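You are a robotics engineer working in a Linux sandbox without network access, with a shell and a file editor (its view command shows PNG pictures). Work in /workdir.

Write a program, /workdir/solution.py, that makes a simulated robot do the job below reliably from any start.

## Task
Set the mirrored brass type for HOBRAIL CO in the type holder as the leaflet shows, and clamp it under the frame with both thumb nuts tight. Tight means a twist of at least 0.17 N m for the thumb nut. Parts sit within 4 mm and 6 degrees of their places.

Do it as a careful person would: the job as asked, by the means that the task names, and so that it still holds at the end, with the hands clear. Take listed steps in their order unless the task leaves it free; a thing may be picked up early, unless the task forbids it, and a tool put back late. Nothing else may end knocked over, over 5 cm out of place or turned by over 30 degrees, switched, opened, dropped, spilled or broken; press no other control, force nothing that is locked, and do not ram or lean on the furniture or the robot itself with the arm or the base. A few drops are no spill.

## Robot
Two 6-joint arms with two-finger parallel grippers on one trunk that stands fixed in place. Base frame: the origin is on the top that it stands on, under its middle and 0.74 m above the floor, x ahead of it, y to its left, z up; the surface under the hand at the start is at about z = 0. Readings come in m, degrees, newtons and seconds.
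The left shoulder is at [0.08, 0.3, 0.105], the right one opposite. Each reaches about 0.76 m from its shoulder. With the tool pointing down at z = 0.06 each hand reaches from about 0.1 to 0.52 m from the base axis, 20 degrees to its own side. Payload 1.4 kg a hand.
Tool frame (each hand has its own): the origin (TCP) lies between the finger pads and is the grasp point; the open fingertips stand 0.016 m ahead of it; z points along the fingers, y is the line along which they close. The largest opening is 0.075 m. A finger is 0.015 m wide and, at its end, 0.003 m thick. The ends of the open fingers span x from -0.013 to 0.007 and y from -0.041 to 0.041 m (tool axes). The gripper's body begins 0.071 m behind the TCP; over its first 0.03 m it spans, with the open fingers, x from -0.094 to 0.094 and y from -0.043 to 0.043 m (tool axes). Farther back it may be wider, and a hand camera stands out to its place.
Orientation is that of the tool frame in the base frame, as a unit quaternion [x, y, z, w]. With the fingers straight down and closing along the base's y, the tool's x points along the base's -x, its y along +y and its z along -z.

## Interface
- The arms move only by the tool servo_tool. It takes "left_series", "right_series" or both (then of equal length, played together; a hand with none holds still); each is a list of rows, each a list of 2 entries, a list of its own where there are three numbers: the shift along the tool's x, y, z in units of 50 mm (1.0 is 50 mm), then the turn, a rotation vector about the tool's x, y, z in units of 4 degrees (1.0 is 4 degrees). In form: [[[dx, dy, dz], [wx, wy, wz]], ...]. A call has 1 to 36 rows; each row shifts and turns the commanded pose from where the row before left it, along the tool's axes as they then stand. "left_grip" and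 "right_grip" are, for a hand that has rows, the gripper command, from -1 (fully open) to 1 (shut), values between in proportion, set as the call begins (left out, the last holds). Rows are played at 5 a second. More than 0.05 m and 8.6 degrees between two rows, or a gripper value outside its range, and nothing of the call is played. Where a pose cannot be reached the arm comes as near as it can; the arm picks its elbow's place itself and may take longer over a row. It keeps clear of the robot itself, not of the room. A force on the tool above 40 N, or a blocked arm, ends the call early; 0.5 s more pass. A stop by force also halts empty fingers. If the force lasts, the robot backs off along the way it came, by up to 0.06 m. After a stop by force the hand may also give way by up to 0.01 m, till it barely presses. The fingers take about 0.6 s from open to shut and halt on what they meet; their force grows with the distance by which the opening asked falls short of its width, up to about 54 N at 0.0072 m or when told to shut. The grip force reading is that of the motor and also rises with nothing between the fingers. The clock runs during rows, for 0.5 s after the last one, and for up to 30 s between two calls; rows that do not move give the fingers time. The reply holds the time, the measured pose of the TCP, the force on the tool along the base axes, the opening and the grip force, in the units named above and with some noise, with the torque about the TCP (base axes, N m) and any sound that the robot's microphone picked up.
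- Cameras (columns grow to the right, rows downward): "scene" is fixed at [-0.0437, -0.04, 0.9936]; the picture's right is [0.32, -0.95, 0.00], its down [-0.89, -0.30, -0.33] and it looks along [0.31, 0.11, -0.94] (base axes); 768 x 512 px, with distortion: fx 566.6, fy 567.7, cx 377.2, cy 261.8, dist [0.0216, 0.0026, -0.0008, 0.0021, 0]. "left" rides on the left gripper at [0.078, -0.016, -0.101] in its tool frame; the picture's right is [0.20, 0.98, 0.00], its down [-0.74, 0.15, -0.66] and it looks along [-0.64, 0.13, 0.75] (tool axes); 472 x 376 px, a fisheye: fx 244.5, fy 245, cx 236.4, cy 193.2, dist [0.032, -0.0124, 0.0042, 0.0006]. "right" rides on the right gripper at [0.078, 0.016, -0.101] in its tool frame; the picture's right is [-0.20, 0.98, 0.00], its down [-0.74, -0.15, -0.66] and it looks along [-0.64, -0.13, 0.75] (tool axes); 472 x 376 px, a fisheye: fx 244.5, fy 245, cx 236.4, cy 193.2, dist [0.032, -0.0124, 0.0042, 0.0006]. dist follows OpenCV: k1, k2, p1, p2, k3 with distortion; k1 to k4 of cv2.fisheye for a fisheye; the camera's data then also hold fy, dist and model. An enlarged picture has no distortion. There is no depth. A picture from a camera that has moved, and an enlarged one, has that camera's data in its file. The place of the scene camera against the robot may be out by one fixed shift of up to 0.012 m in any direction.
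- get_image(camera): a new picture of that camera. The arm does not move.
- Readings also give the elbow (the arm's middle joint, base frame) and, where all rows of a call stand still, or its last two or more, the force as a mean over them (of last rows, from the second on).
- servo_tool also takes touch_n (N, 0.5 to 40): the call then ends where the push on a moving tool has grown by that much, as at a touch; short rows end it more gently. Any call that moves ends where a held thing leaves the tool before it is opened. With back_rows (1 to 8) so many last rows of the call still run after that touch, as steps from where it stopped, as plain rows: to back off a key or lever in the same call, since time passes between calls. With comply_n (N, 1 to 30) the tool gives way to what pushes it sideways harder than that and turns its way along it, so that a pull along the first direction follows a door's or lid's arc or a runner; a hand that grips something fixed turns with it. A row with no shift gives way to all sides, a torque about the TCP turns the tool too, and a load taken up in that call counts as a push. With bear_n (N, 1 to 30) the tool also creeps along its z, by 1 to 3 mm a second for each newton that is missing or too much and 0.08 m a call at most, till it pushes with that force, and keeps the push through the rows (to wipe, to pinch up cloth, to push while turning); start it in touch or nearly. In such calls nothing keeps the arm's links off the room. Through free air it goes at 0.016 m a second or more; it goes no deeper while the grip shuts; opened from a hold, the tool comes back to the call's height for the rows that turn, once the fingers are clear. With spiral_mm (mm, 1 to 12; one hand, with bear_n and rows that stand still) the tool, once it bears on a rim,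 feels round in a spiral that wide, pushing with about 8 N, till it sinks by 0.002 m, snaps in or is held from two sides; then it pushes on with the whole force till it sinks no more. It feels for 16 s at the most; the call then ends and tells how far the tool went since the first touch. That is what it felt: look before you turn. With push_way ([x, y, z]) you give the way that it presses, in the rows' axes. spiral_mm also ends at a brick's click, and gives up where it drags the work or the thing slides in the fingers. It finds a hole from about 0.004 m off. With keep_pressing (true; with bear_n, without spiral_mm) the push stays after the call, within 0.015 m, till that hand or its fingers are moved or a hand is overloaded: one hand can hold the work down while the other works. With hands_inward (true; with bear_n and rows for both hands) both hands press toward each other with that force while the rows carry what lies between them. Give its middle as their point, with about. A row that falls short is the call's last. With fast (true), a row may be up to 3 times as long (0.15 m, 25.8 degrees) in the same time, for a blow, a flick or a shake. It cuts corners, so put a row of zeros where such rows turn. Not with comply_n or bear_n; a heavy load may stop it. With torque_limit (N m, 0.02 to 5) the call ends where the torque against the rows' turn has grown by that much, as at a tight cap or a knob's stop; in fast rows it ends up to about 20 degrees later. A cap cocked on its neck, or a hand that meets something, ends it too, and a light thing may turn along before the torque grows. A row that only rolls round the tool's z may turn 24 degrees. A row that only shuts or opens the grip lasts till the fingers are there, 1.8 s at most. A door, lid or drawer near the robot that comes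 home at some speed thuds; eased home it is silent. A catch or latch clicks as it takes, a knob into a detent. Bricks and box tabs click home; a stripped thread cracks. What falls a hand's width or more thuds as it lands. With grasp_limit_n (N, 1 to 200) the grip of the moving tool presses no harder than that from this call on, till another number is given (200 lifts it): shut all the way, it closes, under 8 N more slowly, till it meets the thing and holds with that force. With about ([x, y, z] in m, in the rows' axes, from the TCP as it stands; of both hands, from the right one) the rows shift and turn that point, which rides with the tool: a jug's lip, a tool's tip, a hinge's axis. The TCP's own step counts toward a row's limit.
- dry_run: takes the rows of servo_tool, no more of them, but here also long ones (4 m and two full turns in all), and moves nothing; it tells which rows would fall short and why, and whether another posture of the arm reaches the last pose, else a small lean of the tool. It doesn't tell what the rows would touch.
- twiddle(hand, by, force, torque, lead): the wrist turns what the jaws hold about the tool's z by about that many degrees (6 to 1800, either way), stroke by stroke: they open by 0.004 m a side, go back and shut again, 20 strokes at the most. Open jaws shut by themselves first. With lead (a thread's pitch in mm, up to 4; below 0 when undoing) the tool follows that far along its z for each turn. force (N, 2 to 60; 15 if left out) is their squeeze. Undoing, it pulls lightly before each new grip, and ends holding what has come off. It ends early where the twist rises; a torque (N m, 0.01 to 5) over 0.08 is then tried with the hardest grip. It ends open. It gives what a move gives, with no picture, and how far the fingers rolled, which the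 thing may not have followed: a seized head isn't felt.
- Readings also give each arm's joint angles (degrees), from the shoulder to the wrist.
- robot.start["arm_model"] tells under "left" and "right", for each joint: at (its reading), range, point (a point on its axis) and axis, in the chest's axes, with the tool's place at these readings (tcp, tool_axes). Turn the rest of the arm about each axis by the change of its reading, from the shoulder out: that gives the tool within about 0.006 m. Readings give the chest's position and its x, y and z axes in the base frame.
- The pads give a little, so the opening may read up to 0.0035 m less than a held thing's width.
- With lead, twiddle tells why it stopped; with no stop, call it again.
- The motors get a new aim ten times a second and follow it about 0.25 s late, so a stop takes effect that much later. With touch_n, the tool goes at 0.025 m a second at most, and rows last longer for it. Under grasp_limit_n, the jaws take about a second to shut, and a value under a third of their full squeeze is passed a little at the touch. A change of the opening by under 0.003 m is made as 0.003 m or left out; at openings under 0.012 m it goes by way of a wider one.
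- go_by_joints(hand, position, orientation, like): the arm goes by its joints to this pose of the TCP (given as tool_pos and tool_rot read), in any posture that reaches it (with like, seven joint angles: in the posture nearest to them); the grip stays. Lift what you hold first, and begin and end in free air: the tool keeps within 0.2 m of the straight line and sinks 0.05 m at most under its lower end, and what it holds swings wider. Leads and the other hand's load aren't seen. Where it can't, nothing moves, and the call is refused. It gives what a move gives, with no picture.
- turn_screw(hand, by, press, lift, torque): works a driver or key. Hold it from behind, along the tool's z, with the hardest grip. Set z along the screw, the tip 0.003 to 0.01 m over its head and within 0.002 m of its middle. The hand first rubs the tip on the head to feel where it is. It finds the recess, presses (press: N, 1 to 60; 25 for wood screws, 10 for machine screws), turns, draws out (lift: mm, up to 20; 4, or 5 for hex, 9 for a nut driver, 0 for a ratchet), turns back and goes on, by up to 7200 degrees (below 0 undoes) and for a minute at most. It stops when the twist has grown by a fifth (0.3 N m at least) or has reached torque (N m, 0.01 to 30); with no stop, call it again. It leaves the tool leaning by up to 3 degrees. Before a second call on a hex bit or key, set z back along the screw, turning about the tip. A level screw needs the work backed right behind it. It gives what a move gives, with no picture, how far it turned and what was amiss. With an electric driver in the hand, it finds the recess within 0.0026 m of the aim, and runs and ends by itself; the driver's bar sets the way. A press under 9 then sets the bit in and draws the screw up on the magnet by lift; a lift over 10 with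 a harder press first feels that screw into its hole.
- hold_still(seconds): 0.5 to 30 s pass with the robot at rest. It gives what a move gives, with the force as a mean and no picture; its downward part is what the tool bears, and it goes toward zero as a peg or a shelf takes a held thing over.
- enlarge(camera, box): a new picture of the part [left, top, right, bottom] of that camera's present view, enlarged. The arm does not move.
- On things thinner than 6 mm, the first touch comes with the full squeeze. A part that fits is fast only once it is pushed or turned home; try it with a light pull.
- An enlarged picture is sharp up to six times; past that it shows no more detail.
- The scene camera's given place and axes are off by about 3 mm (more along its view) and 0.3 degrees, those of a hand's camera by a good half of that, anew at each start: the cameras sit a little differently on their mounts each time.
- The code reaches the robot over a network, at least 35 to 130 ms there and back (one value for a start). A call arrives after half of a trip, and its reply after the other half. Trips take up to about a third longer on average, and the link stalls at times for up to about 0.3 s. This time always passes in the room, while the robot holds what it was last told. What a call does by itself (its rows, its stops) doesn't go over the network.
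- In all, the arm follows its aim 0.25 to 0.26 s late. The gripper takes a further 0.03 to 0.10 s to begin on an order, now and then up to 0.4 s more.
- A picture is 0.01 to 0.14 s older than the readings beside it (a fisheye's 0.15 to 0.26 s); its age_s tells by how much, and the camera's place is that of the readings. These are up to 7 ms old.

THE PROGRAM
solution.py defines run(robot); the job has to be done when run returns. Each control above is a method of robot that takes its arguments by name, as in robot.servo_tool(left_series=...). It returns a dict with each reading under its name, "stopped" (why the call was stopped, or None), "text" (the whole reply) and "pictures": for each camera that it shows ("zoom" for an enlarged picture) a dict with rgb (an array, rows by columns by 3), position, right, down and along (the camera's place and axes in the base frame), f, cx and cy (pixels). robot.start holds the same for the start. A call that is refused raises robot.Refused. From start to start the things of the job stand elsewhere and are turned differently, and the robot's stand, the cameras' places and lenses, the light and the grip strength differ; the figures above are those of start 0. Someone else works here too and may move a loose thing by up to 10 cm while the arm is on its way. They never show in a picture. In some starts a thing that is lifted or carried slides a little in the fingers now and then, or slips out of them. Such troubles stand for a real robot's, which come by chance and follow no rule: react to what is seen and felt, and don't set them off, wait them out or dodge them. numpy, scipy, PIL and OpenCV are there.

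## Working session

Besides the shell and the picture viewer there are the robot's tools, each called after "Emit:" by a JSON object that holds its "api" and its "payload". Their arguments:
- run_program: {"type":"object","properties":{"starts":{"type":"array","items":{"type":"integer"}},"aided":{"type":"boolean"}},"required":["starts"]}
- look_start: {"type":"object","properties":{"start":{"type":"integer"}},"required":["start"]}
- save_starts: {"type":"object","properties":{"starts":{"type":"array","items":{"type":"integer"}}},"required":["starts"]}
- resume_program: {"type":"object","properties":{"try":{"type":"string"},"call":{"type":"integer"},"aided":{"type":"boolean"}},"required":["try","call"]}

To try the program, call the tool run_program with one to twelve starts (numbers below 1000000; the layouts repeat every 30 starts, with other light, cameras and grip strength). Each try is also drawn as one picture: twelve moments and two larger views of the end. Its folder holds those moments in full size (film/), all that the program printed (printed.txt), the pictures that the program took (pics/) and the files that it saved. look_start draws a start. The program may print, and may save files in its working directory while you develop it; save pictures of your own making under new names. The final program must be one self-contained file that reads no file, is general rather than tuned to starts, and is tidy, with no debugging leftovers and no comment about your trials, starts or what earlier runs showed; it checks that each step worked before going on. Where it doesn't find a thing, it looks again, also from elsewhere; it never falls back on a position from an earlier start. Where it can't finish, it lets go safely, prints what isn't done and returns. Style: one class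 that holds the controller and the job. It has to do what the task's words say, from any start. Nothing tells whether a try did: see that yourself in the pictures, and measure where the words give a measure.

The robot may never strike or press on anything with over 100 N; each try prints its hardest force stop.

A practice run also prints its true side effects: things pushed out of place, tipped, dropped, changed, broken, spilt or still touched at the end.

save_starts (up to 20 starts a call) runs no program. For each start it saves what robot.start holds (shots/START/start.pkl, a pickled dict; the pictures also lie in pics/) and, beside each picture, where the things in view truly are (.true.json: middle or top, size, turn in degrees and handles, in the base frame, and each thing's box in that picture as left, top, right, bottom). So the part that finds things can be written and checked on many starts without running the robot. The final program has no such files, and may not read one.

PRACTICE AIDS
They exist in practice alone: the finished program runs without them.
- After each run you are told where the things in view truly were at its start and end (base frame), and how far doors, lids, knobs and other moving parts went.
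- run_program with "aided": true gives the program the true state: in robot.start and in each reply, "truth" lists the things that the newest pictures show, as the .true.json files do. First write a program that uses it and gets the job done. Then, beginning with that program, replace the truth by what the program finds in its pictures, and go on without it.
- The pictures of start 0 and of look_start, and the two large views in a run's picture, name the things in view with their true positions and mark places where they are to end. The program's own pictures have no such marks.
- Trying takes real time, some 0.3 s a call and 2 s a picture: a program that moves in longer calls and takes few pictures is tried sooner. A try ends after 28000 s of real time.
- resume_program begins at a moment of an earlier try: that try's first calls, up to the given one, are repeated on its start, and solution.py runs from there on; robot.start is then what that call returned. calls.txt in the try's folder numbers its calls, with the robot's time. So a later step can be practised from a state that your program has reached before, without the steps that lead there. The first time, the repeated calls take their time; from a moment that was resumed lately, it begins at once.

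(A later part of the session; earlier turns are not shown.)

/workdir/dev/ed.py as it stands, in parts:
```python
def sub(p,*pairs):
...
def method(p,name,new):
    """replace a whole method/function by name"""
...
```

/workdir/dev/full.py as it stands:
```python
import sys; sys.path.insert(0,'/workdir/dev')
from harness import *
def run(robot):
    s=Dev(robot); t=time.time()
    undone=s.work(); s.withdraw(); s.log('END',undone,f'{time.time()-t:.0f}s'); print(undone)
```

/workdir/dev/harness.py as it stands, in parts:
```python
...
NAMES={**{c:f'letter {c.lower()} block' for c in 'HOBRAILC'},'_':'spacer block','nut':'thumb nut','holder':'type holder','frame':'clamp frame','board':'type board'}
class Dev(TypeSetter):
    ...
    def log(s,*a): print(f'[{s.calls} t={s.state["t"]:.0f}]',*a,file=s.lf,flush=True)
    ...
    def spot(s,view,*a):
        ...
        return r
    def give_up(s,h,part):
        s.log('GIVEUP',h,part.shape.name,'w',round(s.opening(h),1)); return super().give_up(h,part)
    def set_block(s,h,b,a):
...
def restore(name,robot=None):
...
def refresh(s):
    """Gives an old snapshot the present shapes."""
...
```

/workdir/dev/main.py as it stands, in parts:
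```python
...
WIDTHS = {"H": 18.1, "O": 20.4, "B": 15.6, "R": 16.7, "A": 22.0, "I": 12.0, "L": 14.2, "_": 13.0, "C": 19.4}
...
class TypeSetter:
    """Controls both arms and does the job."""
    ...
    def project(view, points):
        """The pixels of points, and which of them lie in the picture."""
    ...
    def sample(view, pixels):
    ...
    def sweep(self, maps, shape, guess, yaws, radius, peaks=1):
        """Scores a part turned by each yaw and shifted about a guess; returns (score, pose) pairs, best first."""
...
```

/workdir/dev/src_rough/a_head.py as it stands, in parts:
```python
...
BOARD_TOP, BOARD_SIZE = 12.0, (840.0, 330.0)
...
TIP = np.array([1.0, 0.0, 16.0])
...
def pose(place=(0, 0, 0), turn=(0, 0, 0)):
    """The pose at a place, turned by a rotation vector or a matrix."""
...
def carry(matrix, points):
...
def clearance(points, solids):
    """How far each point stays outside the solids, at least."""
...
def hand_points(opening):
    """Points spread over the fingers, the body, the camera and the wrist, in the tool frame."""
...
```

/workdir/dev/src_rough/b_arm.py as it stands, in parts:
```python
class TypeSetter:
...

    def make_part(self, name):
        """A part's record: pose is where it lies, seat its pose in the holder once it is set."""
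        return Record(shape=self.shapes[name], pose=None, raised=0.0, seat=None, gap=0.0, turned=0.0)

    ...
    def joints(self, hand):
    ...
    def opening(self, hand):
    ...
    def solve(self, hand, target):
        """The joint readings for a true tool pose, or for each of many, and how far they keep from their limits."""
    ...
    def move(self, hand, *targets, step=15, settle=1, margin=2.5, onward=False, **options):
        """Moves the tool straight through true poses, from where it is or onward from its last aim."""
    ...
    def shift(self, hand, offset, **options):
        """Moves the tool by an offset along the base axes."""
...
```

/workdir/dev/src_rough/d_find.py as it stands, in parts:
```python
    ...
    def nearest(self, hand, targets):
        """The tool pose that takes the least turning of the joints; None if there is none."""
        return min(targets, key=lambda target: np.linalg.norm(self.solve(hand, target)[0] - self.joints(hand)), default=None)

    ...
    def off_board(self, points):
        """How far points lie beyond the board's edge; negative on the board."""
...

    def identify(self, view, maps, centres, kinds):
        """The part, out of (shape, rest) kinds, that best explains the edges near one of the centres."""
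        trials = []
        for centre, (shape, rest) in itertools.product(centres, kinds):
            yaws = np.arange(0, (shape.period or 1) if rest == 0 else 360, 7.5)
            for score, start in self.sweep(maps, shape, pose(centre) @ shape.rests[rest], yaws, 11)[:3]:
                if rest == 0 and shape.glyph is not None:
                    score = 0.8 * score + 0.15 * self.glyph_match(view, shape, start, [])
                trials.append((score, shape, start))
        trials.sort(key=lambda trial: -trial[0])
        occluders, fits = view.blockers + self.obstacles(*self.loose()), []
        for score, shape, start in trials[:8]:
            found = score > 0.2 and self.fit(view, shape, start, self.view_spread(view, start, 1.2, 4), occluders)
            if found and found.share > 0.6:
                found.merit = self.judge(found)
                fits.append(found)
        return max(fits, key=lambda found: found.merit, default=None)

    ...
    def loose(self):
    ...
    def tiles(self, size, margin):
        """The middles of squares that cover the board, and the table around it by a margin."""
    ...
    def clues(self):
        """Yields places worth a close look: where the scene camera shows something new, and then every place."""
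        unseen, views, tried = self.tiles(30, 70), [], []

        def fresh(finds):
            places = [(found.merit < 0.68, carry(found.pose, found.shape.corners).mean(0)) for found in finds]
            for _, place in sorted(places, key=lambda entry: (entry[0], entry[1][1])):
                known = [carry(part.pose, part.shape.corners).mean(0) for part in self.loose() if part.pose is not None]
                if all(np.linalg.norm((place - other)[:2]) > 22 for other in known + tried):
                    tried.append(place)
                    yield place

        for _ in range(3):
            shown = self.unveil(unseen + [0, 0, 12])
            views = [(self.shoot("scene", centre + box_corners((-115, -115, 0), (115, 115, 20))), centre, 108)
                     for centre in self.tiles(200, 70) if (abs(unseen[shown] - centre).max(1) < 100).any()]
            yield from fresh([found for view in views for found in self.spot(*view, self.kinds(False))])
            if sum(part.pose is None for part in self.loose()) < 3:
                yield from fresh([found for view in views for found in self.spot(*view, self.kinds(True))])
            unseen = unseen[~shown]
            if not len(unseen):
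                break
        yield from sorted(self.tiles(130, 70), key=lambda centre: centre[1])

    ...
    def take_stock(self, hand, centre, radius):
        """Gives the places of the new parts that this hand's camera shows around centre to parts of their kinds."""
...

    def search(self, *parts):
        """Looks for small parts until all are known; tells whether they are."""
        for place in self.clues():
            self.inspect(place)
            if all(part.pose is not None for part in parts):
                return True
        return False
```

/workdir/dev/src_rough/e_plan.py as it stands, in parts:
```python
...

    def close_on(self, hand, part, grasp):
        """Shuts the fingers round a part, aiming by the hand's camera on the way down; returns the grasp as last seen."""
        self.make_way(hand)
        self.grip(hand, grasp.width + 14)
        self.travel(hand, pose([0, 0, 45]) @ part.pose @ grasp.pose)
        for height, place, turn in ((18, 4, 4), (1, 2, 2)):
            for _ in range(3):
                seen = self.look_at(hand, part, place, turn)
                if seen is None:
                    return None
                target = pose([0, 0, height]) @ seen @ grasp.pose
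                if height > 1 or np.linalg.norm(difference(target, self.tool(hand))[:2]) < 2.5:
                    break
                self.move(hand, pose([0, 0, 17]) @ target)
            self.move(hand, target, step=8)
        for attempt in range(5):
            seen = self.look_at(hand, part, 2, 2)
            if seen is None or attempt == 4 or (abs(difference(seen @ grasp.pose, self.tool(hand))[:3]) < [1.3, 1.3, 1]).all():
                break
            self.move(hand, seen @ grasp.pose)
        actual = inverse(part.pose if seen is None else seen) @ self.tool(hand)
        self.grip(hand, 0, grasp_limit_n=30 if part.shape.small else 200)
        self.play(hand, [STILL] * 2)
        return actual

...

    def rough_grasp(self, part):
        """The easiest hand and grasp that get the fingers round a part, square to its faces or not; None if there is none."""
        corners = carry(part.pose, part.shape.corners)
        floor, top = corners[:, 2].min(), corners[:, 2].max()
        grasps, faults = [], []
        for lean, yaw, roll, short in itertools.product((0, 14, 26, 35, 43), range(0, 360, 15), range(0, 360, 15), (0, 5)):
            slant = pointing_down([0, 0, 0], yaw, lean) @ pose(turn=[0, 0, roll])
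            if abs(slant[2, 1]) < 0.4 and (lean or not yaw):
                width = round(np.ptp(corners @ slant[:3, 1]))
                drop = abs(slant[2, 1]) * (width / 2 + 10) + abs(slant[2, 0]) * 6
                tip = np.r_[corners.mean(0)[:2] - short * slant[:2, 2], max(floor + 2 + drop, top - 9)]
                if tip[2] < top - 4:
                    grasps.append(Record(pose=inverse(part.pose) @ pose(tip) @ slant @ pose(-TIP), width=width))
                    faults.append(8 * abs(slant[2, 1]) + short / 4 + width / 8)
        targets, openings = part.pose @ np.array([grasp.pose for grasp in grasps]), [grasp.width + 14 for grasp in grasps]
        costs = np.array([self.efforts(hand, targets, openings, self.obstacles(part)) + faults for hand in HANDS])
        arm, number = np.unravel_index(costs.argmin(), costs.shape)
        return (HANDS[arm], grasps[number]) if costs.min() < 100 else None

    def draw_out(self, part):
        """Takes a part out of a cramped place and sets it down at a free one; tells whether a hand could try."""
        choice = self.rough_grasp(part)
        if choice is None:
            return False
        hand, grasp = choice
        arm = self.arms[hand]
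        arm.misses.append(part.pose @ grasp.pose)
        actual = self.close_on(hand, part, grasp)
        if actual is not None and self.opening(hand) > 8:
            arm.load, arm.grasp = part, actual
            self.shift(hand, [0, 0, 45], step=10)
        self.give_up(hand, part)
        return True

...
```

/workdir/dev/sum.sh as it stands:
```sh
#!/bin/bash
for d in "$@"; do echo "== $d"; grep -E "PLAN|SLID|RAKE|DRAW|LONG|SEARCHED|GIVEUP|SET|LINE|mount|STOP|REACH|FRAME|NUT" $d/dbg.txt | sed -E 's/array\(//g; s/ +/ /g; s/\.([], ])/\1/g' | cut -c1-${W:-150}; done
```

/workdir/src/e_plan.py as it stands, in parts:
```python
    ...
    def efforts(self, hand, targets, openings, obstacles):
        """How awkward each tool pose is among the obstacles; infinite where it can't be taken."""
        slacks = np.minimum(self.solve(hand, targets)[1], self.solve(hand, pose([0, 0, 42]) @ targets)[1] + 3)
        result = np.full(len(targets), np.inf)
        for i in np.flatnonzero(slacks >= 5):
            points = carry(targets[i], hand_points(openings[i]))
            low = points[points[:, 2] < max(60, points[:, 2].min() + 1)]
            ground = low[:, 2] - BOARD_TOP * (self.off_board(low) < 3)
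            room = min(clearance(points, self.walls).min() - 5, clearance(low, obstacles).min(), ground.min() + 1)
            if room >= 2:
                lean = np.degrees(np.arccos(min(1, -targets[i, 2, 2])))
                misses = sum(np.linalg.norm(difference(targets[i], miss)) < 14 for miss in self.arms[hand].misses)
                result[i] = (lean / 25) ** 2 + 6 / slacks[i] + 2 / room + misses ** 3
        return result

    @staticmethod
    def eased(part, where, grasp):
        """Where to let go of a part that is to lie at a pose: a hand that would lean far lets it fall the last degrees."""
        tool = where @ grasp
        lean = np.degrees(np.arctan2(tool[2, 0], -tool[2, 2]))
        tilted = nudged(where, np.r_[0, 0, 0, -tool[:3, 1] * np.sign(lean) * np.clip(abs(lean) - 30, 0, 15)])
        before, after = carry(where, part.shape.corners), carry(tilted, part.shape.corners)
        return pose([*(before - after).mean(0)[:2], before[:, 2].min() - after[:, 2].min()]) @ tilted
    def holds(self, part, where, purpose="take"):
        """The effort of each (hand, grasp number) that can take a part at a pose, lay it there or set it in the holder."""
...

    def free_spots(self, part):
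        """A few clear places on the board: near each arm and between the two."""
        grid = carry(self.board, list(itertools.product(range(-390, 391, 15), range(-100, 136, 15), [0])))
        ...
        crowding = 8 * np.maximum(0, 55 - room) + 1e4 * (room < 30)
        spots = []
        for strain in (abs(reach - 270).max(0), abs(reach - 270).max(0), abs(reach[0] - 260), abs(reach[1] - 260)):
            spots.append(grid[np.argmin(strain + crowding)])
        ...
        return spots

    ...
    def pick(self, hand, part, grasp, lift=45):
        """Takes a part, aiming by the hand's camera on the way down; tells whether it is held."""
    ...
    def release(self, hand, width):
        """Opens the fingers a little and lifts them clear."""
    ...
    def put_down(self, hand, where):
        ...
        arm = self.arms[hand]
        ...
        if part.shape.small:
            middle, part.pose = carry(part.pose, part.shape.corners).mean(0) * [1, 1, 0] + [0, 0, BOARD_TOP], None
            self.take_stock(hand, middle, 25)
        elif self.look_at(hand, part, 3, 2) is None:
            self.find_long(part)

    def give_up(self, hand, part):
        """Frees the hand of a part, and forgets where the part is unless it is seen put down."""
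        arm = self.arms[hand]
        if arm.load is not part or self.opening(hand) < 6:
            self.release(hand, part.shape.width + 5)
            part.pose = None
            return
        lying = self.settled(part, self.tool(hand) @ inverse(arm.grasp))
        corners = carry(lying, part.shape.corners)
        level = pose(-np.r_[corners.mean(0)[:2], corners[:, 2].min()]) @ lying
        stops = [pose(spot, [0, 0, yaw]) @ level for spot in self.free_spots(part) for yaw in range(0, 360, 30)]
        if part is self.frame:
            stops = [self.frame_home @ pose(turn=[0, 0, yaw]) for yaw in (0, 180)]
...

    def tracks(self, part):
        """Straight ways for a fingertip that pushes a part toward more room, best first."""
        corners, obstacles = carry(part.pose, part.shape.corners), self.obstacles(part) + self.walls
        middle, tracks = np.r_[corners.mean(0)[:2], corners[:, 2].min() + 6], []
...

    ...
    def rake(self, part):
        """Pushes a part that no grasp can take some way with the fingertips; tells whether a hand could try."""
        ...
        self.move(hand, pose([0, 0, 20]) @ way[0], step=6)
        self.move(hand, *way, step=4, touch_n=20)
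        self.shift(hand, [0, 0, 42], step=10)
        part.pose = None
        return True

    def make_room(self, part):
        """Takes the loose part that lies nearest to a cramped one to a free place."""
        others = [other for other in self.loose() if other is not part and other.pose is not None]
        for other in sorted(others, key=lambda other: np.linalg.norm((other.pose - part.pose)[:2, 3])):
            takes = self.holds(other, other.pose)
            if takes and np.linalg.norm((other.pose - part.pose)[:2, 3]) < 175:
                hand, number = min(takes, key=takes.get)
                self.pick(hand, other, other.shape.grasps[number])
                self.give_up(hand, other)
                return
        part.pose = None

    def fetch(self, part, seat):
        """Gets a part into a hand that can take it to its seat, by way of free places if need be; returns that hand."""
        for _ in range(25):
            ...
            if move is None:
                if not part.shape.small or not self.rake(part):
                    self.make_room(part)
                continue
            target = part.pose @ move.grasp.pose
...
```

```bash
cd /workdir; W=130 dev/sum.sh runs/032* runs/033* | head -70
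```

```text
== runs/032_start2
[164 t=354] PLAN H [ 137 -318 12] None 15.3s
[164 t=354] RAKE H [ 137 -318 12]
[171 t=397] STOP servo_tool stopped in row 7 (right hand): the force on the tool changed by as much as was asked; the commanded po
[172 t=398] RAKE done True
[216 t=486] SEARCHED True 54s [('H', (138, -317, 1)), ('O', (434, 36, 1)), ('B', (302, -376, 1)), ('R', (415, 261, 1)), ('A', (215
[216 t=486] PLAN H [ 138 -317 12] None 16.2s
[216 t=486] RAKE H [ 138 -317 12]
[222 t=526] STOP servo_tool stopped in row 7 (right hand): the force on the tool changed by as much as was asked; the commanded po
[223 t=528] RAKE done True
[267 t=615] SEARCHED True 52s [('H', (137, -317, 1)), ('O', (434, 36, 1)), ('B', (302, -376, 1)), ('R', (415, 261, 1)), ('A', (215
[267 t=615] PLAN H [ 137 -317 12] None 15.6s
[267 t=615] RAKE H [ 137 -317 12]
[273 t=652] STOP servo_tool stopped in row 7 (right hand): the force on the tool changed by as much as was asked; the commanded po
[274 t=653] RAKE done True
[318 t=743] SEARCHED True 54s [('H', (137, -317, 1)), ('O', (434, 36, 1)), ('B', (302, -376, 1)), ('R', (415, 261, 1)), ('A', (215
[318 t=743] PLAN H [ 137 -317 12] None 20.2s
[318 t=743] RAKE H [ 137 -317 12]
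[320 t=780] REACH as far as the arm can: row 21 (row 21: the arm would meet the robot's body; short by 0.005 m and 6.0 degrees)
[321 t=782] REACH ed as far as the arm can: row 5 (row 5: the arm would meet the robot's body; short by 0.004 m and 4.0 degrees)
[327 t=797] RAKE done True
[342 t=822] SEARCHED True 17s [('H', (147, -233, 1)), ('O', (434, 36, 1)), ('B', (302, -376, 1)), ('R', (415, 261, 1)), ('A', (215
[342 t=822] PLAN H [ 147 -233 12] ('right', 1, [-0.44, 0 , -0.9 ]), ([ 317, -267, 12]), [0, 0, 1]))) 2.9s
[362 t=854] PLAN H [ 319 -270 12] ('right', 1, [ 0, 0, -1]), None) 0.1s
[395 t=900] SET H right True
[397 t=901] LINE H 0.2,0.2(1.1)
== runs/033_start17
[318 t=516] PLAN A [163 267 12] None 23.7s
[318 t=516] RAKE A [163 267 12]
[326 t=568] RAKE done True
[343 t=593] SEARCHED True 27s [('A', (143, 347, -1)), ('I', (454, -50, 1)), ('L', (441, 64, 1)), ('_', (227, 366, 1)), ('C', (215,
[343 t=593] PLAN A [143 347 25] None 23.2s
[343 t=593] RAKE A [143 347 25]
[351 t=641] RAKE done True
[365 t=660] SEARCHED True 24s [('A', (121, 392, -1)), ('I', (454, -50, 1)), ('L', (441, 64, 1)), ('_', (227, 366, 1)), ('C', (215,
[365 t=660] PLAN A [121 392 25] None 23.0s
[365 t=660] RAKE A [121 392 25]
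[367 t=691] REACH as far as the arm can: row 12 (row 12: the arm would meet the robot's body; short by 0.009 m and 1.0 degrees)
[368 t=693] REACH ed as far as the arm can: row 5 (row 5: the arm would meet the robot's body; short by 0.007 m and 2.0 degrees)
[369 t=695] REACH ed as far as the arm can: row 6 (row 6: the arm would meet the robot's body; short by 0.006 m and 3.0 degrees)
[374 t=710] RAKE done True
[482 t=885] SEARCHED False 102s [('A', None), ('I', (451, -51, 1)), ('L', (441, 64, 1)), ('_', (227, 366, 1)), ('C', (215, -180, 1
```

```bash
cd /workdir; grep -E "locate|spot|inspect" runs/033_start17/dbg.txt | head -14 | cut -c1-200; ls runs/033_start17/pics | head -30 | tr '\n' ' '; ls runs/033_start17/film
```

```text
[321 t=552] 113 locate left A sc 0.81 sh 1.00 st 1.9 [ 3.2 -3.4  0.2 -0.2  0.7 -1.2] err [15.08 -3.08] yaw -0.2 tz 0.011 tilt 96
[337 t=572]   spot 82 scene [('_', [227, 367], 1, 0.83)]
[337 t=572]   inspect [227. 366.  23.]
[340 t=583]   spot 85 left [('_', [227, 365], 1, 0.79)]
[340 t=583]   spot 94 scene [('A', [156, 353], 0, 0.74)]
[340 t=583]   inspect [142. 347.   9.]
[343 t=593]   spot 97 left [('_', [227, 366], 1, 0.85)]
[343 t=593]   spot 98 left [('A', [143, 347], -1, 0.73)]
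[346 t=624] 114 locate left A sc 0.53 sh 0.88 st 2.6 [ 2.9 -2.2  0.7  0.1 -1.3 -2.7] err [ 1.86 -7.6 ] yaw 90.0 tz 0.011 tilt 96
[362 t=645]   spot 116 scene [('A', [126, 404], 0, 0.72)]
[362 t=645]   spot 118 scene [('A', [122, 390], -1, 0.7)]
[362 t=645]   inspect [121. 389.  10.]
[365 t=660]   spot 120 left [('A', [121, 392], -1, 0.83)]
[370 t=695] 115 locate left A sc 0.45 sh 1.00 st 1.4 [ 0.1  1.9  0.4 -0.2  0.6 -1.2] err [-0.21 -2.37] yaw -2.2 tz 0.011 tilt 96
359_zoom.json 359_zoom.png 363_zoom.json 363_zoom.png 370_zoom.json 370_zoom.png 371_zoom.json 371_zoom.png 372_zoom.json 372_zoom.png 373_zoom.json 373_zoom.png 374_zoom.json 374_zoom.png 375_zoom.json 375_zoom.png 376_zoom.json 376_zoom.png 377_zoom.json 377_zoom.png 378_zoom.json 378_zoom.png 379_zoom.json 379_zoom.png 383_zoom.json 383_zoom.png 386_zoom.json 386_zoom.png 390_zoom.json 390_zoom.png 00_0s.png
01_33s.png
02_76s.png
03_108s.png
04_145s.png
05_204s.png
06_257s.png
07_356s.png
08_445s.png
09_580s.png
10_812s.png
11_885s.png
```

```bash
cd /workdir; python3 dev/sheet.py dev/a.png 3 0.7 runs/033_start17/v113.jpg runs/033_start17/v114.jpg runs/033_start17/v115.jpg
```

```text
(no output)
```

View /workdir/dev/a.png

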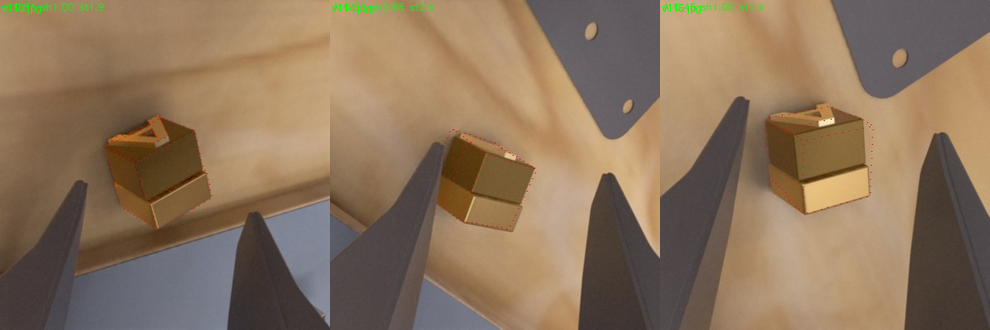

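```bash
cd /workdir; cat > /tmp/e.py <<'EOF'
import sys,re; sys.path.insert(0,'/workdir/dev')
from ed import *
R=open('/workdir/dev/src_rough/e_plan.py').read()
def get(name):
    m=re.search(r'^    def '+name+r'\(.*?(?=\n\n    (def |@|# ----))',R,re.M|re.S); return m.group(0)
method('src/e_plan.py','pick',get('close_on')+'\n\n'+get('pick'))
sub('src/e_plan.py',("    def tracks(self, part):","    # ---- Cramped parts ----\n\n"+get('rough_grasp')+'\n\n'+get('draw_out')+"\n\n    def tracks(self, part):"),
 ("self.move(hand, *way, step=4, touch_n=20)","self.move(hand, *way, step=4)"),
 ("""        self.shift(hand, [0, 0, 42], step=10)
        part.pose = None
        return True""","""        self.shift(hand, [0, 0, 42], step=10)
        self.lose(part, carry(way[-1], TIP))
        return True"""),
 ("""            points = carry(targets[i], hand_points(openings[i]))
            low = points[points[:, 2] < max(60, points[:, 2].min() + 1)]
            ground = low[:, 2] - BOARD_TOP * (self.off_board(low) < 3)
            room = min(clearance(points, self.walls).min() - 5, clearance(low, obstacles).min(), ground.min() + 1)
""","""            points = carry(targets[i], hand_points(openings[i]))
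            low = points[points[:, 2] < max(60, points[:, 2].min() + 1)]
            ground = low[:, 2] - BOARD_TOP * (self.off_board(low) < 3)
            doubt = 0.05 * np.maximum(0, np.linalg.norm(low - targets[i, :3, 3], axis=1) - 30)
            room = min(clearance(points, self.walls).min() - 5, (np.minimum(clearance(low, obstacles), ground + 1) - doubt).min())
"""),
 ("""            self.release(hand, part.shape.width + 5)
            part.pose = None
            return
""","""            self.release(hand, part.shape.width + 5)
            self.lose(part)
            return
"""),
 ("""            middle, part.pose = carry(part.pose, part.shape.corners).mean(0) * [1, 1, 0] + [0, 0, BOARD_TOP], None
            self.take_stock(hand, middle, 25)
""","""            self.lose(part)
            self.take_stock(hand, part.trace, 25)
"""),
 ("""                if not part.shape.small or not self.rake(part):
                    self.make_room(part)
""","""                if not (part.shape.small and (self.make_room(part) or self.draw_out(part) or self.rake(part))):
                    self.lose(part)
"""))
method('src/e_plan.py','make_room','''
    def make_room(self, part):
        """Takes the loose parts around a cramped one to free places; tells whether there were any."""
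        moved = False
        for other in self.loose():
            if other is not part and other.pose is not None and np.linalg.norm((other.pose - part.pose)[:2, 3]) < 150:
                takes = self.holds(other, other.pose)
                if takes:
                    hand, number = min(takes, key=takes.get)
                    self.pick(hand, other, other.shape.grasps[number])
                    self.give_up(hand, other, part.pose[:3, 3])
                    moved = True
        return moved
''')
sub('src/e_plan.py',("def give_up(self, hand, part):","def give_up(self, hand, part, shunned=None):"),
 ("for spot in self.free_spots(part) for yaw in range(0, 360, 30)]\n        if part is self.frame","for spot in self.free_spots(part, shunned) for yaw in range(0, 360, 30)]\n        if part is self.frame"),
 ('''    def free_spots(self, part):
        """A few clear places on the board: near each arm and between the two."""''','''    def free_spots(self, part, shunned=None):
        """A few clear places on the board, well away from a shunned point: near each arm and between the two."""'''),
 ("""        spots = []
        for strain""","""        if shunned is not None:
            crowding += 1e4 * (np.linalg.norm(grid - shunned, axis=1) < 190)
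        spots = []
        for strain"""))
sub('src/a_head.py',('''pose is where it lies, seat its pose in the holder once it is set."""''','''pose is where it lies, trace where it was lost, seat its pose in the holder once it is set."""'''),("pose=None, raised","pose=None, trace=None, raised")) if 0 else None
sub('src/b_arm.py' if 'def make_part' in open('/workdir/src/b_arm.py').read() else 'src/a_head.py',('''pose is where it lies, seat its pose in the holder once it is set."""''','''pose is where it lies, trace where it was lost, seat its pose in the holder once it is set."""'''),("pose=None, raised","pose=None, trace=None, raised"))
sub('src/d_find.py',("""            for score, start in self.sweep(maps, shape, pose(centre) @ shape.rests[rest], yaws, 11)[:3]:
""","""            for rank, (score, start) in enumerate(self.sweep(maps, shape, pose(centre) @ shape.rests[rest], yaws, 11)[:3]):
"""),("trials.append((score, shape, start))","trials.append((score - 0.04 * rank * (rest > 0), shape, start))"),
 ("return max(fits, key=lambda found: found.merit, default=None)","return max(fits, key=lambda found: found.merit + 0.5 * self.explained(found), default=None)"),
 ("    def identify(self,",'''    def explained(self, found):
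        """The share of the picture's edges on and around a fitted part that its model accounts for."""
        shape, view, cell = found.shape, found.view, 3
        middle = carry(found.pose, shape.corners).mean(0)
        centre, scale = self.project(view, middle)[0], view.focal / np.linalg.norm(middle - view.pose[:3, 3]) / cell
        patch = self.sample(view, np.dstack(np.meshgrid(*[np.arange(-75, 76)] * 2)) * scale + centre)
        slopes = [cv2.Sobel(cv2.GaussianBlur(patch, (0, 0), 0.8), cv2.CV_32F, i, 1 - i) for i in (0, 1)]
        power = np.sqrt(sum((slope ** 2).mean(2) for slope in slopes)).clip(0.12, 0.5) - 0.12

        def cells(points):
            return np.int32((self.project(view, carry(found.pose, points))[0] - centre) / scale + 75.5)

        area, lines = np.zeros((2, 151, 151), np.uint8)
        cv2.fillConvexPoly(area, cv2.convexHull(cells(shape.corners * 1.25 - shape.corners.mean(0) * 0.25)), 1)
        ends = [cells((shape.points + shape.runs * side)[found.shown]) for side in (-0.5, 0.5)]
        cv2.polylines(lines, np.stack(ends, 1), False, 1, 5)
        return (power * lines).sum() / ((power * (area | lines)).sum() + 1e-6)

    def identify(self,'''),
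 ("""        unseen, views, tried = self.tiles(30, 70), [], []
""","""        unseen, views, tried = self.tiles(30, 110), [], []
        yield from [part.trace for part in self.loose() if part.pose is None and part.trace is not None]
"""),("self.tiles(200, 70)","self.tiles(200, 110)"),("self.tiles(130, 70)","self.tiles(130, 110)"),
 ('''"""Yields places worth a close look: where the scene camera shows something new, and then every place."""''','''"""Yields places worth a close look: where parts were lost, where the scene camera shows something new, and then all."""'''),
 ("    def search(self, *parts):",'''    @staticmethod
    def lose(part, place=None):
        """Forgets a part's pose, but not the place to look for it first."""
        place = carry(part.pose, part.shape.corners).mean(0) if place is None else place
        part.pose, part.trace = None, np.r_[place[:2], BOARD_TOP]

    def search(self, *parts):'''),
 ("""        return min(targets, key=lambda target: np.linalg.norm(self.solve(hand, target)[0] - self.joints(hand)), default=None)""",
  """        return min(targets, default=None,
                   key=lambda target: np.linalg.norm(self.solve(hand, target)[0] - self.joints(hand)) + 30 * self.random.random())"""),
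 ("The tool pose that takes the least turning of the joints; None if there is none.","One of the tool poses that take the least turning of the joints; None if there is none."))
sub('dev/harness.py',("""    def give_up(s,h,part):
        s.log('GIVEUP',h,part.shape.name,'w',round(s.opening(h),1)); return super().give_up(h,part)""","""    def give_up(s,h,part,*a):
        s.log('GIVEUP',h,part.shape.name,'w',round(s.opening(h),1)); return super().give_up(h,part,*a)
    def draw_out(s,p):
        r=super().draw_out(p); s.log('RAKE drawn out',r); return r"""),("s.nv<90","s.nv<400 and (view.camera!='scene' or s.nv<60)"))
EOF
python3 /tmp/e.py; dev/build.sh; cat dev/t_spot.py | head -40
```

```text
from harness import *
import json
def truth(run):
    st=run.split('start')[-1]; th={}
    for f in ('scene','left','right'):
        for t in json.load(open(f'shots/{int(st)%30}/pics/000_{f}.true.json'))['things']: th[(t['name'],tuple(t['centre']))]=t
    return list(th.values())
for run in sys.argv[2:]:
    s=restore(f'runs/{run}/snap.pkl'); ims=[]; s.truth=truth(run)
    kinds=[(s.shapes[n],r) for n in list(WIDTHS)+['nut'] for r in range(1 if sys.argv[1]=='up' else len(s.shapes[n].rests))]
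    for k,(v,P,st) in enumerate(s.views):
        v.image=v.image.astype(np.float32); t=time.time()
        if st: s.state=st
        finds=s.spot(v,P,75 if st else 110,kinds)
        im=(255*((np.exp(v.image)-25).clip(0,255)/255)**.7).astype(np.uint8)
        for f in finds:
            u,ok=s.project(v,carry(f.pose,f.shape.points[f.shown]))
            for x,y in u[ok]: im[int(round(y)),int(round(x))]=(255,0,0)
            cv2.putText(im,f'{f.shape.name}{f.rest} {f.merit:.2f}',tuple(np.int32(u.min(0))),0,.6,(0,255,0),2)
        print(k,v.camera,f'{time.time()-t:.1f}s',' | '.join(f"{f.shape.name}{f.rest} {f.merit:.2f} {f.score:.2f} {s.true(f.shape.name,f.pose).split(' tz')[0]}" for f in finds))
        ims.append(cv2.resize(im,(int(im.shape[1]*300/im.shape[0]),300),interpolation=cv2.INTER_AREA))
    rows=[[]]
    for im in ims:
        if sum(i.shape[1] for i in rows[-1])+im.shape[1]>1800: rows.append([])
        rows[-1].append(im)
    Image.fromarray(np.vstack([np.pad(np.hstack(r),((0,0),(0,1800-sum(i.shape[1] for i in r)),(0,0))) for r in rows])).save(f'dev/spot_{run}.png')
```

```bash
cd /workdir; cat > dev/t_e.py <<'EOF'
import sys,glob; sys.path.insert(0,'/workdir/dev')
from harness import *
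INV={v:k for k,v in NAMES.items()}
files=[f for pat in sys.argv[1:] for f in sorted(glob.glob(pat))]
seen=set(); n=0
for f in files:
    s=refresh(restore(f)); v=s.sv
    if v.camera=='scene': continue
    key=(f.split('/')[1],round(float(v.image.astype(np.float32).mean()),5))
    if key in seen: continue
    seen.add(key); v.image=v.image.astype(np.float32)
    for p in s.loose(): p.pose=None
    T=[t for t in s.truth if INV.get(t['name']) in list(WIDTHS)+['nut'] and abs(np.array(t['centre'][:2])*1000-s.sa[0][:2]).max()<s.sa[1]]
    if not any(t['tilt']>20 for t in T) and n>6: continue
    n+=1
    rec=[]; ex=s.explained
    def e(found):
        r=ex(found); rec.append((found,r)); return r
    s.explained=e
    names={INV[t['name']] for t in T}
    kinds=[(s.shapes[k],r) for k in names for r in range(len(s.shapes[k].rests)-2*(s.shapes[k].period==180))]
    TypeSetter.spot(s,v,s.sa[0],s.sa[1],kinds)
    for t in T:
        c=[(fd,r) for fd,r in rec if np.linalg.norm(carry(fd.pose,fd.shape.corners).mean(0)[:2]-np.array(t['centre'][:2])*1000)<18]
        c.sort(key=lambda x:-x[0].merit)
        def rest(fd): return int(np.argmax([r[2,:3]@fd.pose[2,:3] for r in fd.shape.rests]))
        o={}
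        for fd,r in c: o.setdefault((fd.shape.name,rest(fd)),f'{fd.shape.name}{rest(fd)} {fd.merit:.2f}/{r:.2f}')
        print(f[5:-4],INV[t['name']],'tilt',t['tilt'],'|',' '.join(list(o.values())[:5]))
EOF
python3 dev/t_e.py 'runs/033_start17/spot*' 'runs/030_start17/spot*' 'runs/030_start14/spot*' 'runs/026_start14/spot*' 'runs/030_start0/spot*' 2>&1 | tail -40
```

```text
033_start17/spot85 _ tilt 0 | _0 0.79/0.95 _3 0.67/0.75 _2 0.60/0.74 _1 0.53/0.61
030_start17/spot11 H tilt 0 | H0 0.85/0.87 H3 0.57/0.37 C3 0.54/0.29 H2 0.52/0.46 C5 0.51/0.46
030_start17/spot11 C tilt 0 | C0 0.88/0.85 H3 0.53/0.27 C3 0.49/0.28 C5 0.48/0.33 H1 0.47/0.35
030_start17/spot13 B tilt 0 | B0 0.88/0.88 B3 0.59/0.37 B5 0.47/0.43 B1 0.45/0.30 B4 0.44/0.37
030_start17/spot15 nut tilt 0 | nut0 0.72/0.63 nut2 0.59/0.58 nut1 0.58/0.53
030_start17/spot17 I tilt 0 | I0 0.95/0.86 I3 0.75/0.51 I2 0.67/0.47 I1 0.49/0.42
030_start17/spot19 L tilt 0 | L0 0.96/0.90 L3 0.64/0.51 L2 0.43/0.47 L4 0.37/0.42 L5 0.36/0.42
030_start17/spot21 O tilt 0 | O0 0.96/0.91 O3 0.67/0.40 O2 0.53/0.41 O1 0.47/0.37
030_start17/spot39 A tilt 96 | A2 0.81/0.80 A3 0.78/0.55 A5 0.77/0.82 A4 0.64/0.53 A1 0.56/0.52
030_start14/spot35 _ tilt 90 | _1 0.73/0.72 _2 0.57/0.70 _0 0.57/0.78 _3 0.55/0.67
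030_start14/spot57 A tilt 90 | A1 0.77/0.67 A4 0.72/0.68 A2 0.70/0.64 A3 0.70/0.56 A5 0.68/0.66
030_start14/spot81 _ tilt 90 | _1 0.68/0.58 _2 0.63/0.64 _3 0.53/0.60 _0 0.50/0.64
026_start14/spot35 _ tilt 90 | _1 0.75/0.71 _3 0.64/0.67 _2 0.63/0.70 _0 0.60/0.78
026_start14/spot57 O tilt 90 | O1 0.80/0.74 O3 0.66/0.61 O2 0.64/0.56
026_start14/spot59 O tilt 90 | O1 0.93/0.82 O3 0.61/0.70 O2 0.54/0.63
030_start0/spot49 B tilt 96 | B2 0.86/0.84 B5 0.85/0.84 B3 0.45/0.61 B1 0.43/0.43
030_start0/spot71 B tilt 96 | B5 0.84/0.80 B2 0.84/0.81 L3 0.68/0.62 L2 0.67/0.76 L5 0.66/0.78
030_start0/spot71 L tilt 0 | L0 0.89/0.79 L3 0.65/0.47 B0 0.53/0.78 B3 0.53/0.44 L4 0.49/0.40
030_start0/spot71 nut tilt 0 | nut0 0.94/0.63 nut2 0.62/0.51 L3 0.43/0.20 B1 0.41/0.28 B4 0.36/0.29
030_start0/spot73 B tilt 96 | B5 0.84/0.90 B2 0.84/0.90 B3 0.61/0.68
```

Emit:
{"api": "resume_program", "payload": {"try": "030_start2", "call": 164, "aided": true}}

```text
start 2: the program ran to its end; ended at 504 s after 78 calls; force stops 0; side effects: none; picture: runs/034_start2/film.png
truly, at the start (base frame, m): type holder middle [0.219, -0.022, 0.03], turned -91.0 degrees; letter o block middle [0.223, 0.373, 0.024], turned -101.0 degrees; letter b block middle [0.292, -0.372, 0.024], turned -72.0 degrees; letter r block middle [0.407, 0.26, 0.024], turned -122.0 degrees; letter a block middle [0.207, 0.189, 0.024], turned -110.0 degrees; letter i block middle [0.375, -0.186, 0.024], turned 176.0 degrees; letter l block middle [0.378, -0.122, 0.024], turned 131.0 degrees; spacer block middle [0.237, 0.223, 0.024], turned -91.0 degrees; letter c block middle [0.204, -0.41, 0.024], turned -137.0 degrees; letter o block middle [0.427, 0.039, 0.024], turned -126.0 degrees; clamp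 frame middle [0.324, -0.023, 0.024], turned -91.0 degrees; thumb nut middle [0.249, 0.177, 0.02], turned -162.0 degrees; thumb nut middle [0.397, -0.053, 0.02], turned -41.0 degrees; type board middle [0.289, -0.022, 0.01], turned -91.0 degrees; type leaflet middle [0.565, -0.01, 0.133], turned -90.0 degrees; blue t-shirt middle [0.232, -0.619, 0.032], its own corners (two of the hem, then the upper outer ends) [[0.311, -0.615, 0.001], [0.239, -0.623, 0.001], [0.183, -0.521, 0.001], [0.287, -0.696, 0.001]], the middle of its top edge [0.148, -0.597, 0.005], 20% lying open
truly, at the end (base frame, m): type holder middle [0.219, -0.022, 0.03], turned -91.0 degrees; letter h block middle [0.219, -0.099, 0.036], turned 89.0 degrees; letter o block middle [0.223, 0.373, 0.024], turned -101.0 degrees; letter b block middle [0.292, -0.372, 0.024], turned -72.0 degrees; letter r block middle [0.407, 0.26, 0.024], turned -122.0 degrees; letter a block middle [0.207, 0.189, 0.024], turned -110.0 degrees; letter i block middle [0.375, -0.186, 0.024], turned 176.0 degrees; letter l block middle [0.378, -0.122, 0.024], turned 131.0 degrees; spacer block middle [0.237, 0.223, 0.024], turned -91.0 degrees; letter c block middle [0.32, -0.291, 0.024], turned -78.0 degrees; letter o block middle [0.427, 0.039, 0.024], turned -126.0 degrees; clamp frame middle [0.324, -0.023, 0.024], turned -91.0 degrees; thumb nut middle [0.249, 0.177, 0.02], turned -162.0 degrees; thumb nut middle [0.397, -0.054, 0.02], turned -41.0 degrees; type board middle [0.289, -0.022, 0.01], turned -91.0 degrees; type leaflet middle [0.565, -0.01, 0.133], turned -90.0 degrees
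True
```

Emit:
{"api": "resume_program", "payload": {"try": "030_start17", "call": 318, "aided": true}}

```text
start 17: the program ran to its end; ended at 765 s after 126 calls; force stops 0; side effects: none; picture: runs/035_start17/film.png
truly, at the start (base frame, m): type holder middle [0.275, 0.09, 0.03], turned -90.0 degrees; letter h block middle [0.237, -0.241, 0.024], turned 126.0 degrees; letter o block middle [0.299, 0.45, 0.024], turned 91.0 degrees; letter b block middle [0.394, -0.215, 0.024], turned -155.0 degrees; letter r block middle [0.451, 0.366, 0.024], turned 162.0 degrees; letter a block middle [0.151, 0.267, 0.011], turned -73.0 degrees; letter i block middle [0.452, -0.044, 0.024], turned -74.0 degrees; letter l block middle [0.44, 0.07, 0.024], turned 96.0 degrees; spacer block middle [0.232, 0.34, 0.024], turned 108.0 degrees; letter c block middle [0.216, -0.177, 0.024], turned 107.0 degrees; letter o block middle [0.461, 0.258, 0.024], turned -30.0 degrees; clamp frame middle [0.38, 0.09, 0.024], turned -90.0 degrees; thumb nut middle [0.491, 0.147, 0.02], turned -9.0 degrees; thumb nut middle [0.346, -0.099, 0.02], turned -128.0 degrees; type board middle [0.345, 0.09, 0.01], turned -90.0 degrees; blue t-shirt middle [0.282, -0.519, 0.032], its own corners (two of the hem, then the upper outer ends) [[0.361, -0.515, 0.001], [0.289, -0.523, 0.001], [0.233, -0.421, 0.001], [0.337, -0.596, 0.001]], the middle of its top edge [0.198, -0.497, 0.005], 20% lying open
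truly, at the end (base frame, m): type holder middle [0.275, 0.09, 0.03], turned -90.0 degrees; letter h block middle [0.275, 0.012, 0.036], turned -90.0 degrees; letter o block middle [0.299, 0.45, 0.024], turned 91.0 degrees; letter b block middle [0.275, 0.049, 0.036], turned -90.0 degrees; letter r block middle [0.275, 0.066, 0.036], turned -91.0 degrees; letter a block middle [0.275, 0.085, 0.036], turned -90.0 degrees; letter i block middle [0.452, -0.044, 0.024], turned -74.0 degrees; letter l block middle [0.44, 0.07, 0.024], turned 96.0 degrees; spacer block middle [0.326, 0.374, 0.024], turned 108.0 degrees; letter c block middle [0.216, -0.177, 0.024], turned 107.0 degrees; letter o block middle [0.275, 0.031, 0.036], turned -90.0 degrees; clamp frame middle [0.38, 0.09, 0.024], turned -90.0 degrees; thumb nut middle [0.491, 0.147, 0.02], turned -9.0 degrees; thumb nut middle [0.346, -0.099, 0.02], turned -128.0 degrees; type board middle [0.345, 0.09, 0.01], turned -90.0 degrees; blue t-shirt middle [0.282, -0.519, 0.032], its own corners (two of the hem, then the upper outer ends) [[0.361, -0.515, 0.001], [0.289, -0.523, 0.001], [0.233, -0.421, 0.001], [0.337, -0.596, 0.001]], the middle of its top edge [0.198, -0.497, 0.005], 20% lying open
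True
```

```bash
cd /workdir; W=130 dev/sum.sh runs/034* runs/035* | head -70
```

```text
== runs/034_start2
[164 t=354] PLAN H [ 137 -318 12] None 19.3s
[176 t=394] GIVEUP right C w 18.0
[183 t=405] PLAN H [ 137 -318 12] None 18.8s
[197 t=444] GIVEUP right H w 24.9
[204 t=455] RAKE drawn out True
[204 t=455] PLAN H [ 303 -222 12] ('right', 1, [ 0, 0, -1]), None) 0.1s
[240 t=503] SET H right True
[242 t=504] LINE H 0.2,0.1(1.2)
== runs/035_start17
[318 t=516] PLAN A [163 267 12] None 21.7s
[331 t=554] GIVEUP left _ w 18.0
[338 t=564] PLAN A [163 267 12] None 22.2s
[352 t=604] GIVEUP left A w 21.5
[359 t=617] RAKE drawn out True
[359 t=617] PLAN A [323 273 24] ('left', 0, [ 0, -1, 0]), ([ 234, -110, 24]), [ 0 , 1 , -0.1]))) 22.1s
[380 t=679] PLAN A [ 233 -111 24] ('left', 0, [ 0 , -0.79, -0.61]), ([326, 295, 12]), [0, 0, 1]))) 3.1s
[409 t=718] PLAN A [327 296 12] ('left', 1, [ 0, 0, -1]), None) 0.0s
[442 t=764] SET A left True
[444 t=765] LINE H 0.2,0.1(0.2) O 0.2,0.1(-0.1) B 0.3,-0.2(-0.1) R 0.3,-0.3(0.7) A 0.4,-0.3(0.4)
```

```bash
cd /workdir; cp dev/full.py solution.py; cat > dev/issues.sh <<'EOF'
#!/bin/bash
# only the unusual events of each run
for d in "$@"; do echo "== $d $(grep -E 'END' $d/dbg.txt | cut -c1-100) $(tail -3 $d/printed.txt | grep -iE 'error|Traceback' )"; grep -E "SLID|RAKE|GIVEUP|SET .* False|STOP|REACH|FRAME False|NUT (start )?False|LONG .* False|SEARCHED False|PLAN.* None [0-9]|load False" $d/dbg.txt | grep -vE "STOP twiddle|torque against|the twist" | sed -E 's/array\(//g; s/ +/ /g; s/\.([], ])/\1/g' | cut -c1-${W:-130} | head -${N:-14}; done
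EOF
chmod +x dev/issues.sh; dev/issues.sh runs/030_start0 runs/030_start14
```

```text
== runs/030_start0 [970 t=1638] END [] 1335s 
[193 t=306] SET O left False
[231 t=358] STOP servo_tool stopped in row 6 (right hand): the held thing left the tool; the commanded pose is now the measured on
[231 t=358] load False w 0.0 F 41.2 in tool [-2.7 0 31.96] [0 0.17 0 ]
[231 t=358] GIVEUP right B w 0.0
[253 t=424] GIVEUP right B w 29.9
[388 t=643] SET R left False
[564 t=843] SLID [-0.2 0.2 0.2 0.1 1.3 0.1]
[750 t=1104] STOP servo_tool stopped in row 4 (left hand): the held thing left the tool; the commanded pose is now the measured on
[750 t=1104] load False w 0.4 F 0.1 in tool [ 0.62 -0.08 21.3 ] [-0.02 -0.43 -0 ]
[750 t=1104] NUT start False []
[750 t=1104] GIVEUP left nut w 0.4
[857 t=1345] STOP servo_tool stopped in row 30 (left hand): the torque grew by the amount asked; the commanded pose is now the mea
[956 t=1596] STOP servo_tool stopped in row 14 (left hand): the torque grew by the amount asked; the commanded pose is now the mea
== runs/030_start14 [1221 t=1988] END [] 1681s 
[158 t=287] SLID [ 2.2 -0.1 2.2 -0.4 0.6 -0.1]
[249 t=405] SET R left False
[281 t=443] STOP servo_tool stopped in row 13 (left hand): the held thing left the tool; the commanded pose is now the measured on
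[281 t=443] load False w 1.4 F 0.0 in tool [-2.91 0.08 31.83] [ 0.61 -14.91 -0.59]
[281 t=443] SET A left False
[281 t=443] GIVEUP left A w 1.4
[447 t=664] PLAN _ [152 279 6] None 19.5s
[447 t=664] RAKE _ [152 279 6]
[468 t=726] REACH as far as the arm can: row 14 (row 14: the arm would meet the robot's body; short by 0.006 m and 1.0 degrees)
[469 t=727] REACH ed as far as the arm can: row 2 (row 2: the arm would meet the robot's body; short by 0.006 m and 1.0 degrees)
[554 t=874] PLAN _ [132 217 6] None 25.1s
[554 t=874] RAKE _ [132 217 6]
[556 t=902] REACH as far as the arm can: row 25 (row 25: the arm would meet the robot's body; short by 0.005 m and 2.0 degrees)
[557 t=904] REACH ed as far as the arm can: row 6 (row 6: the arm would meet the robot's body; short by 0.005 m and 3.0 degrees)
```

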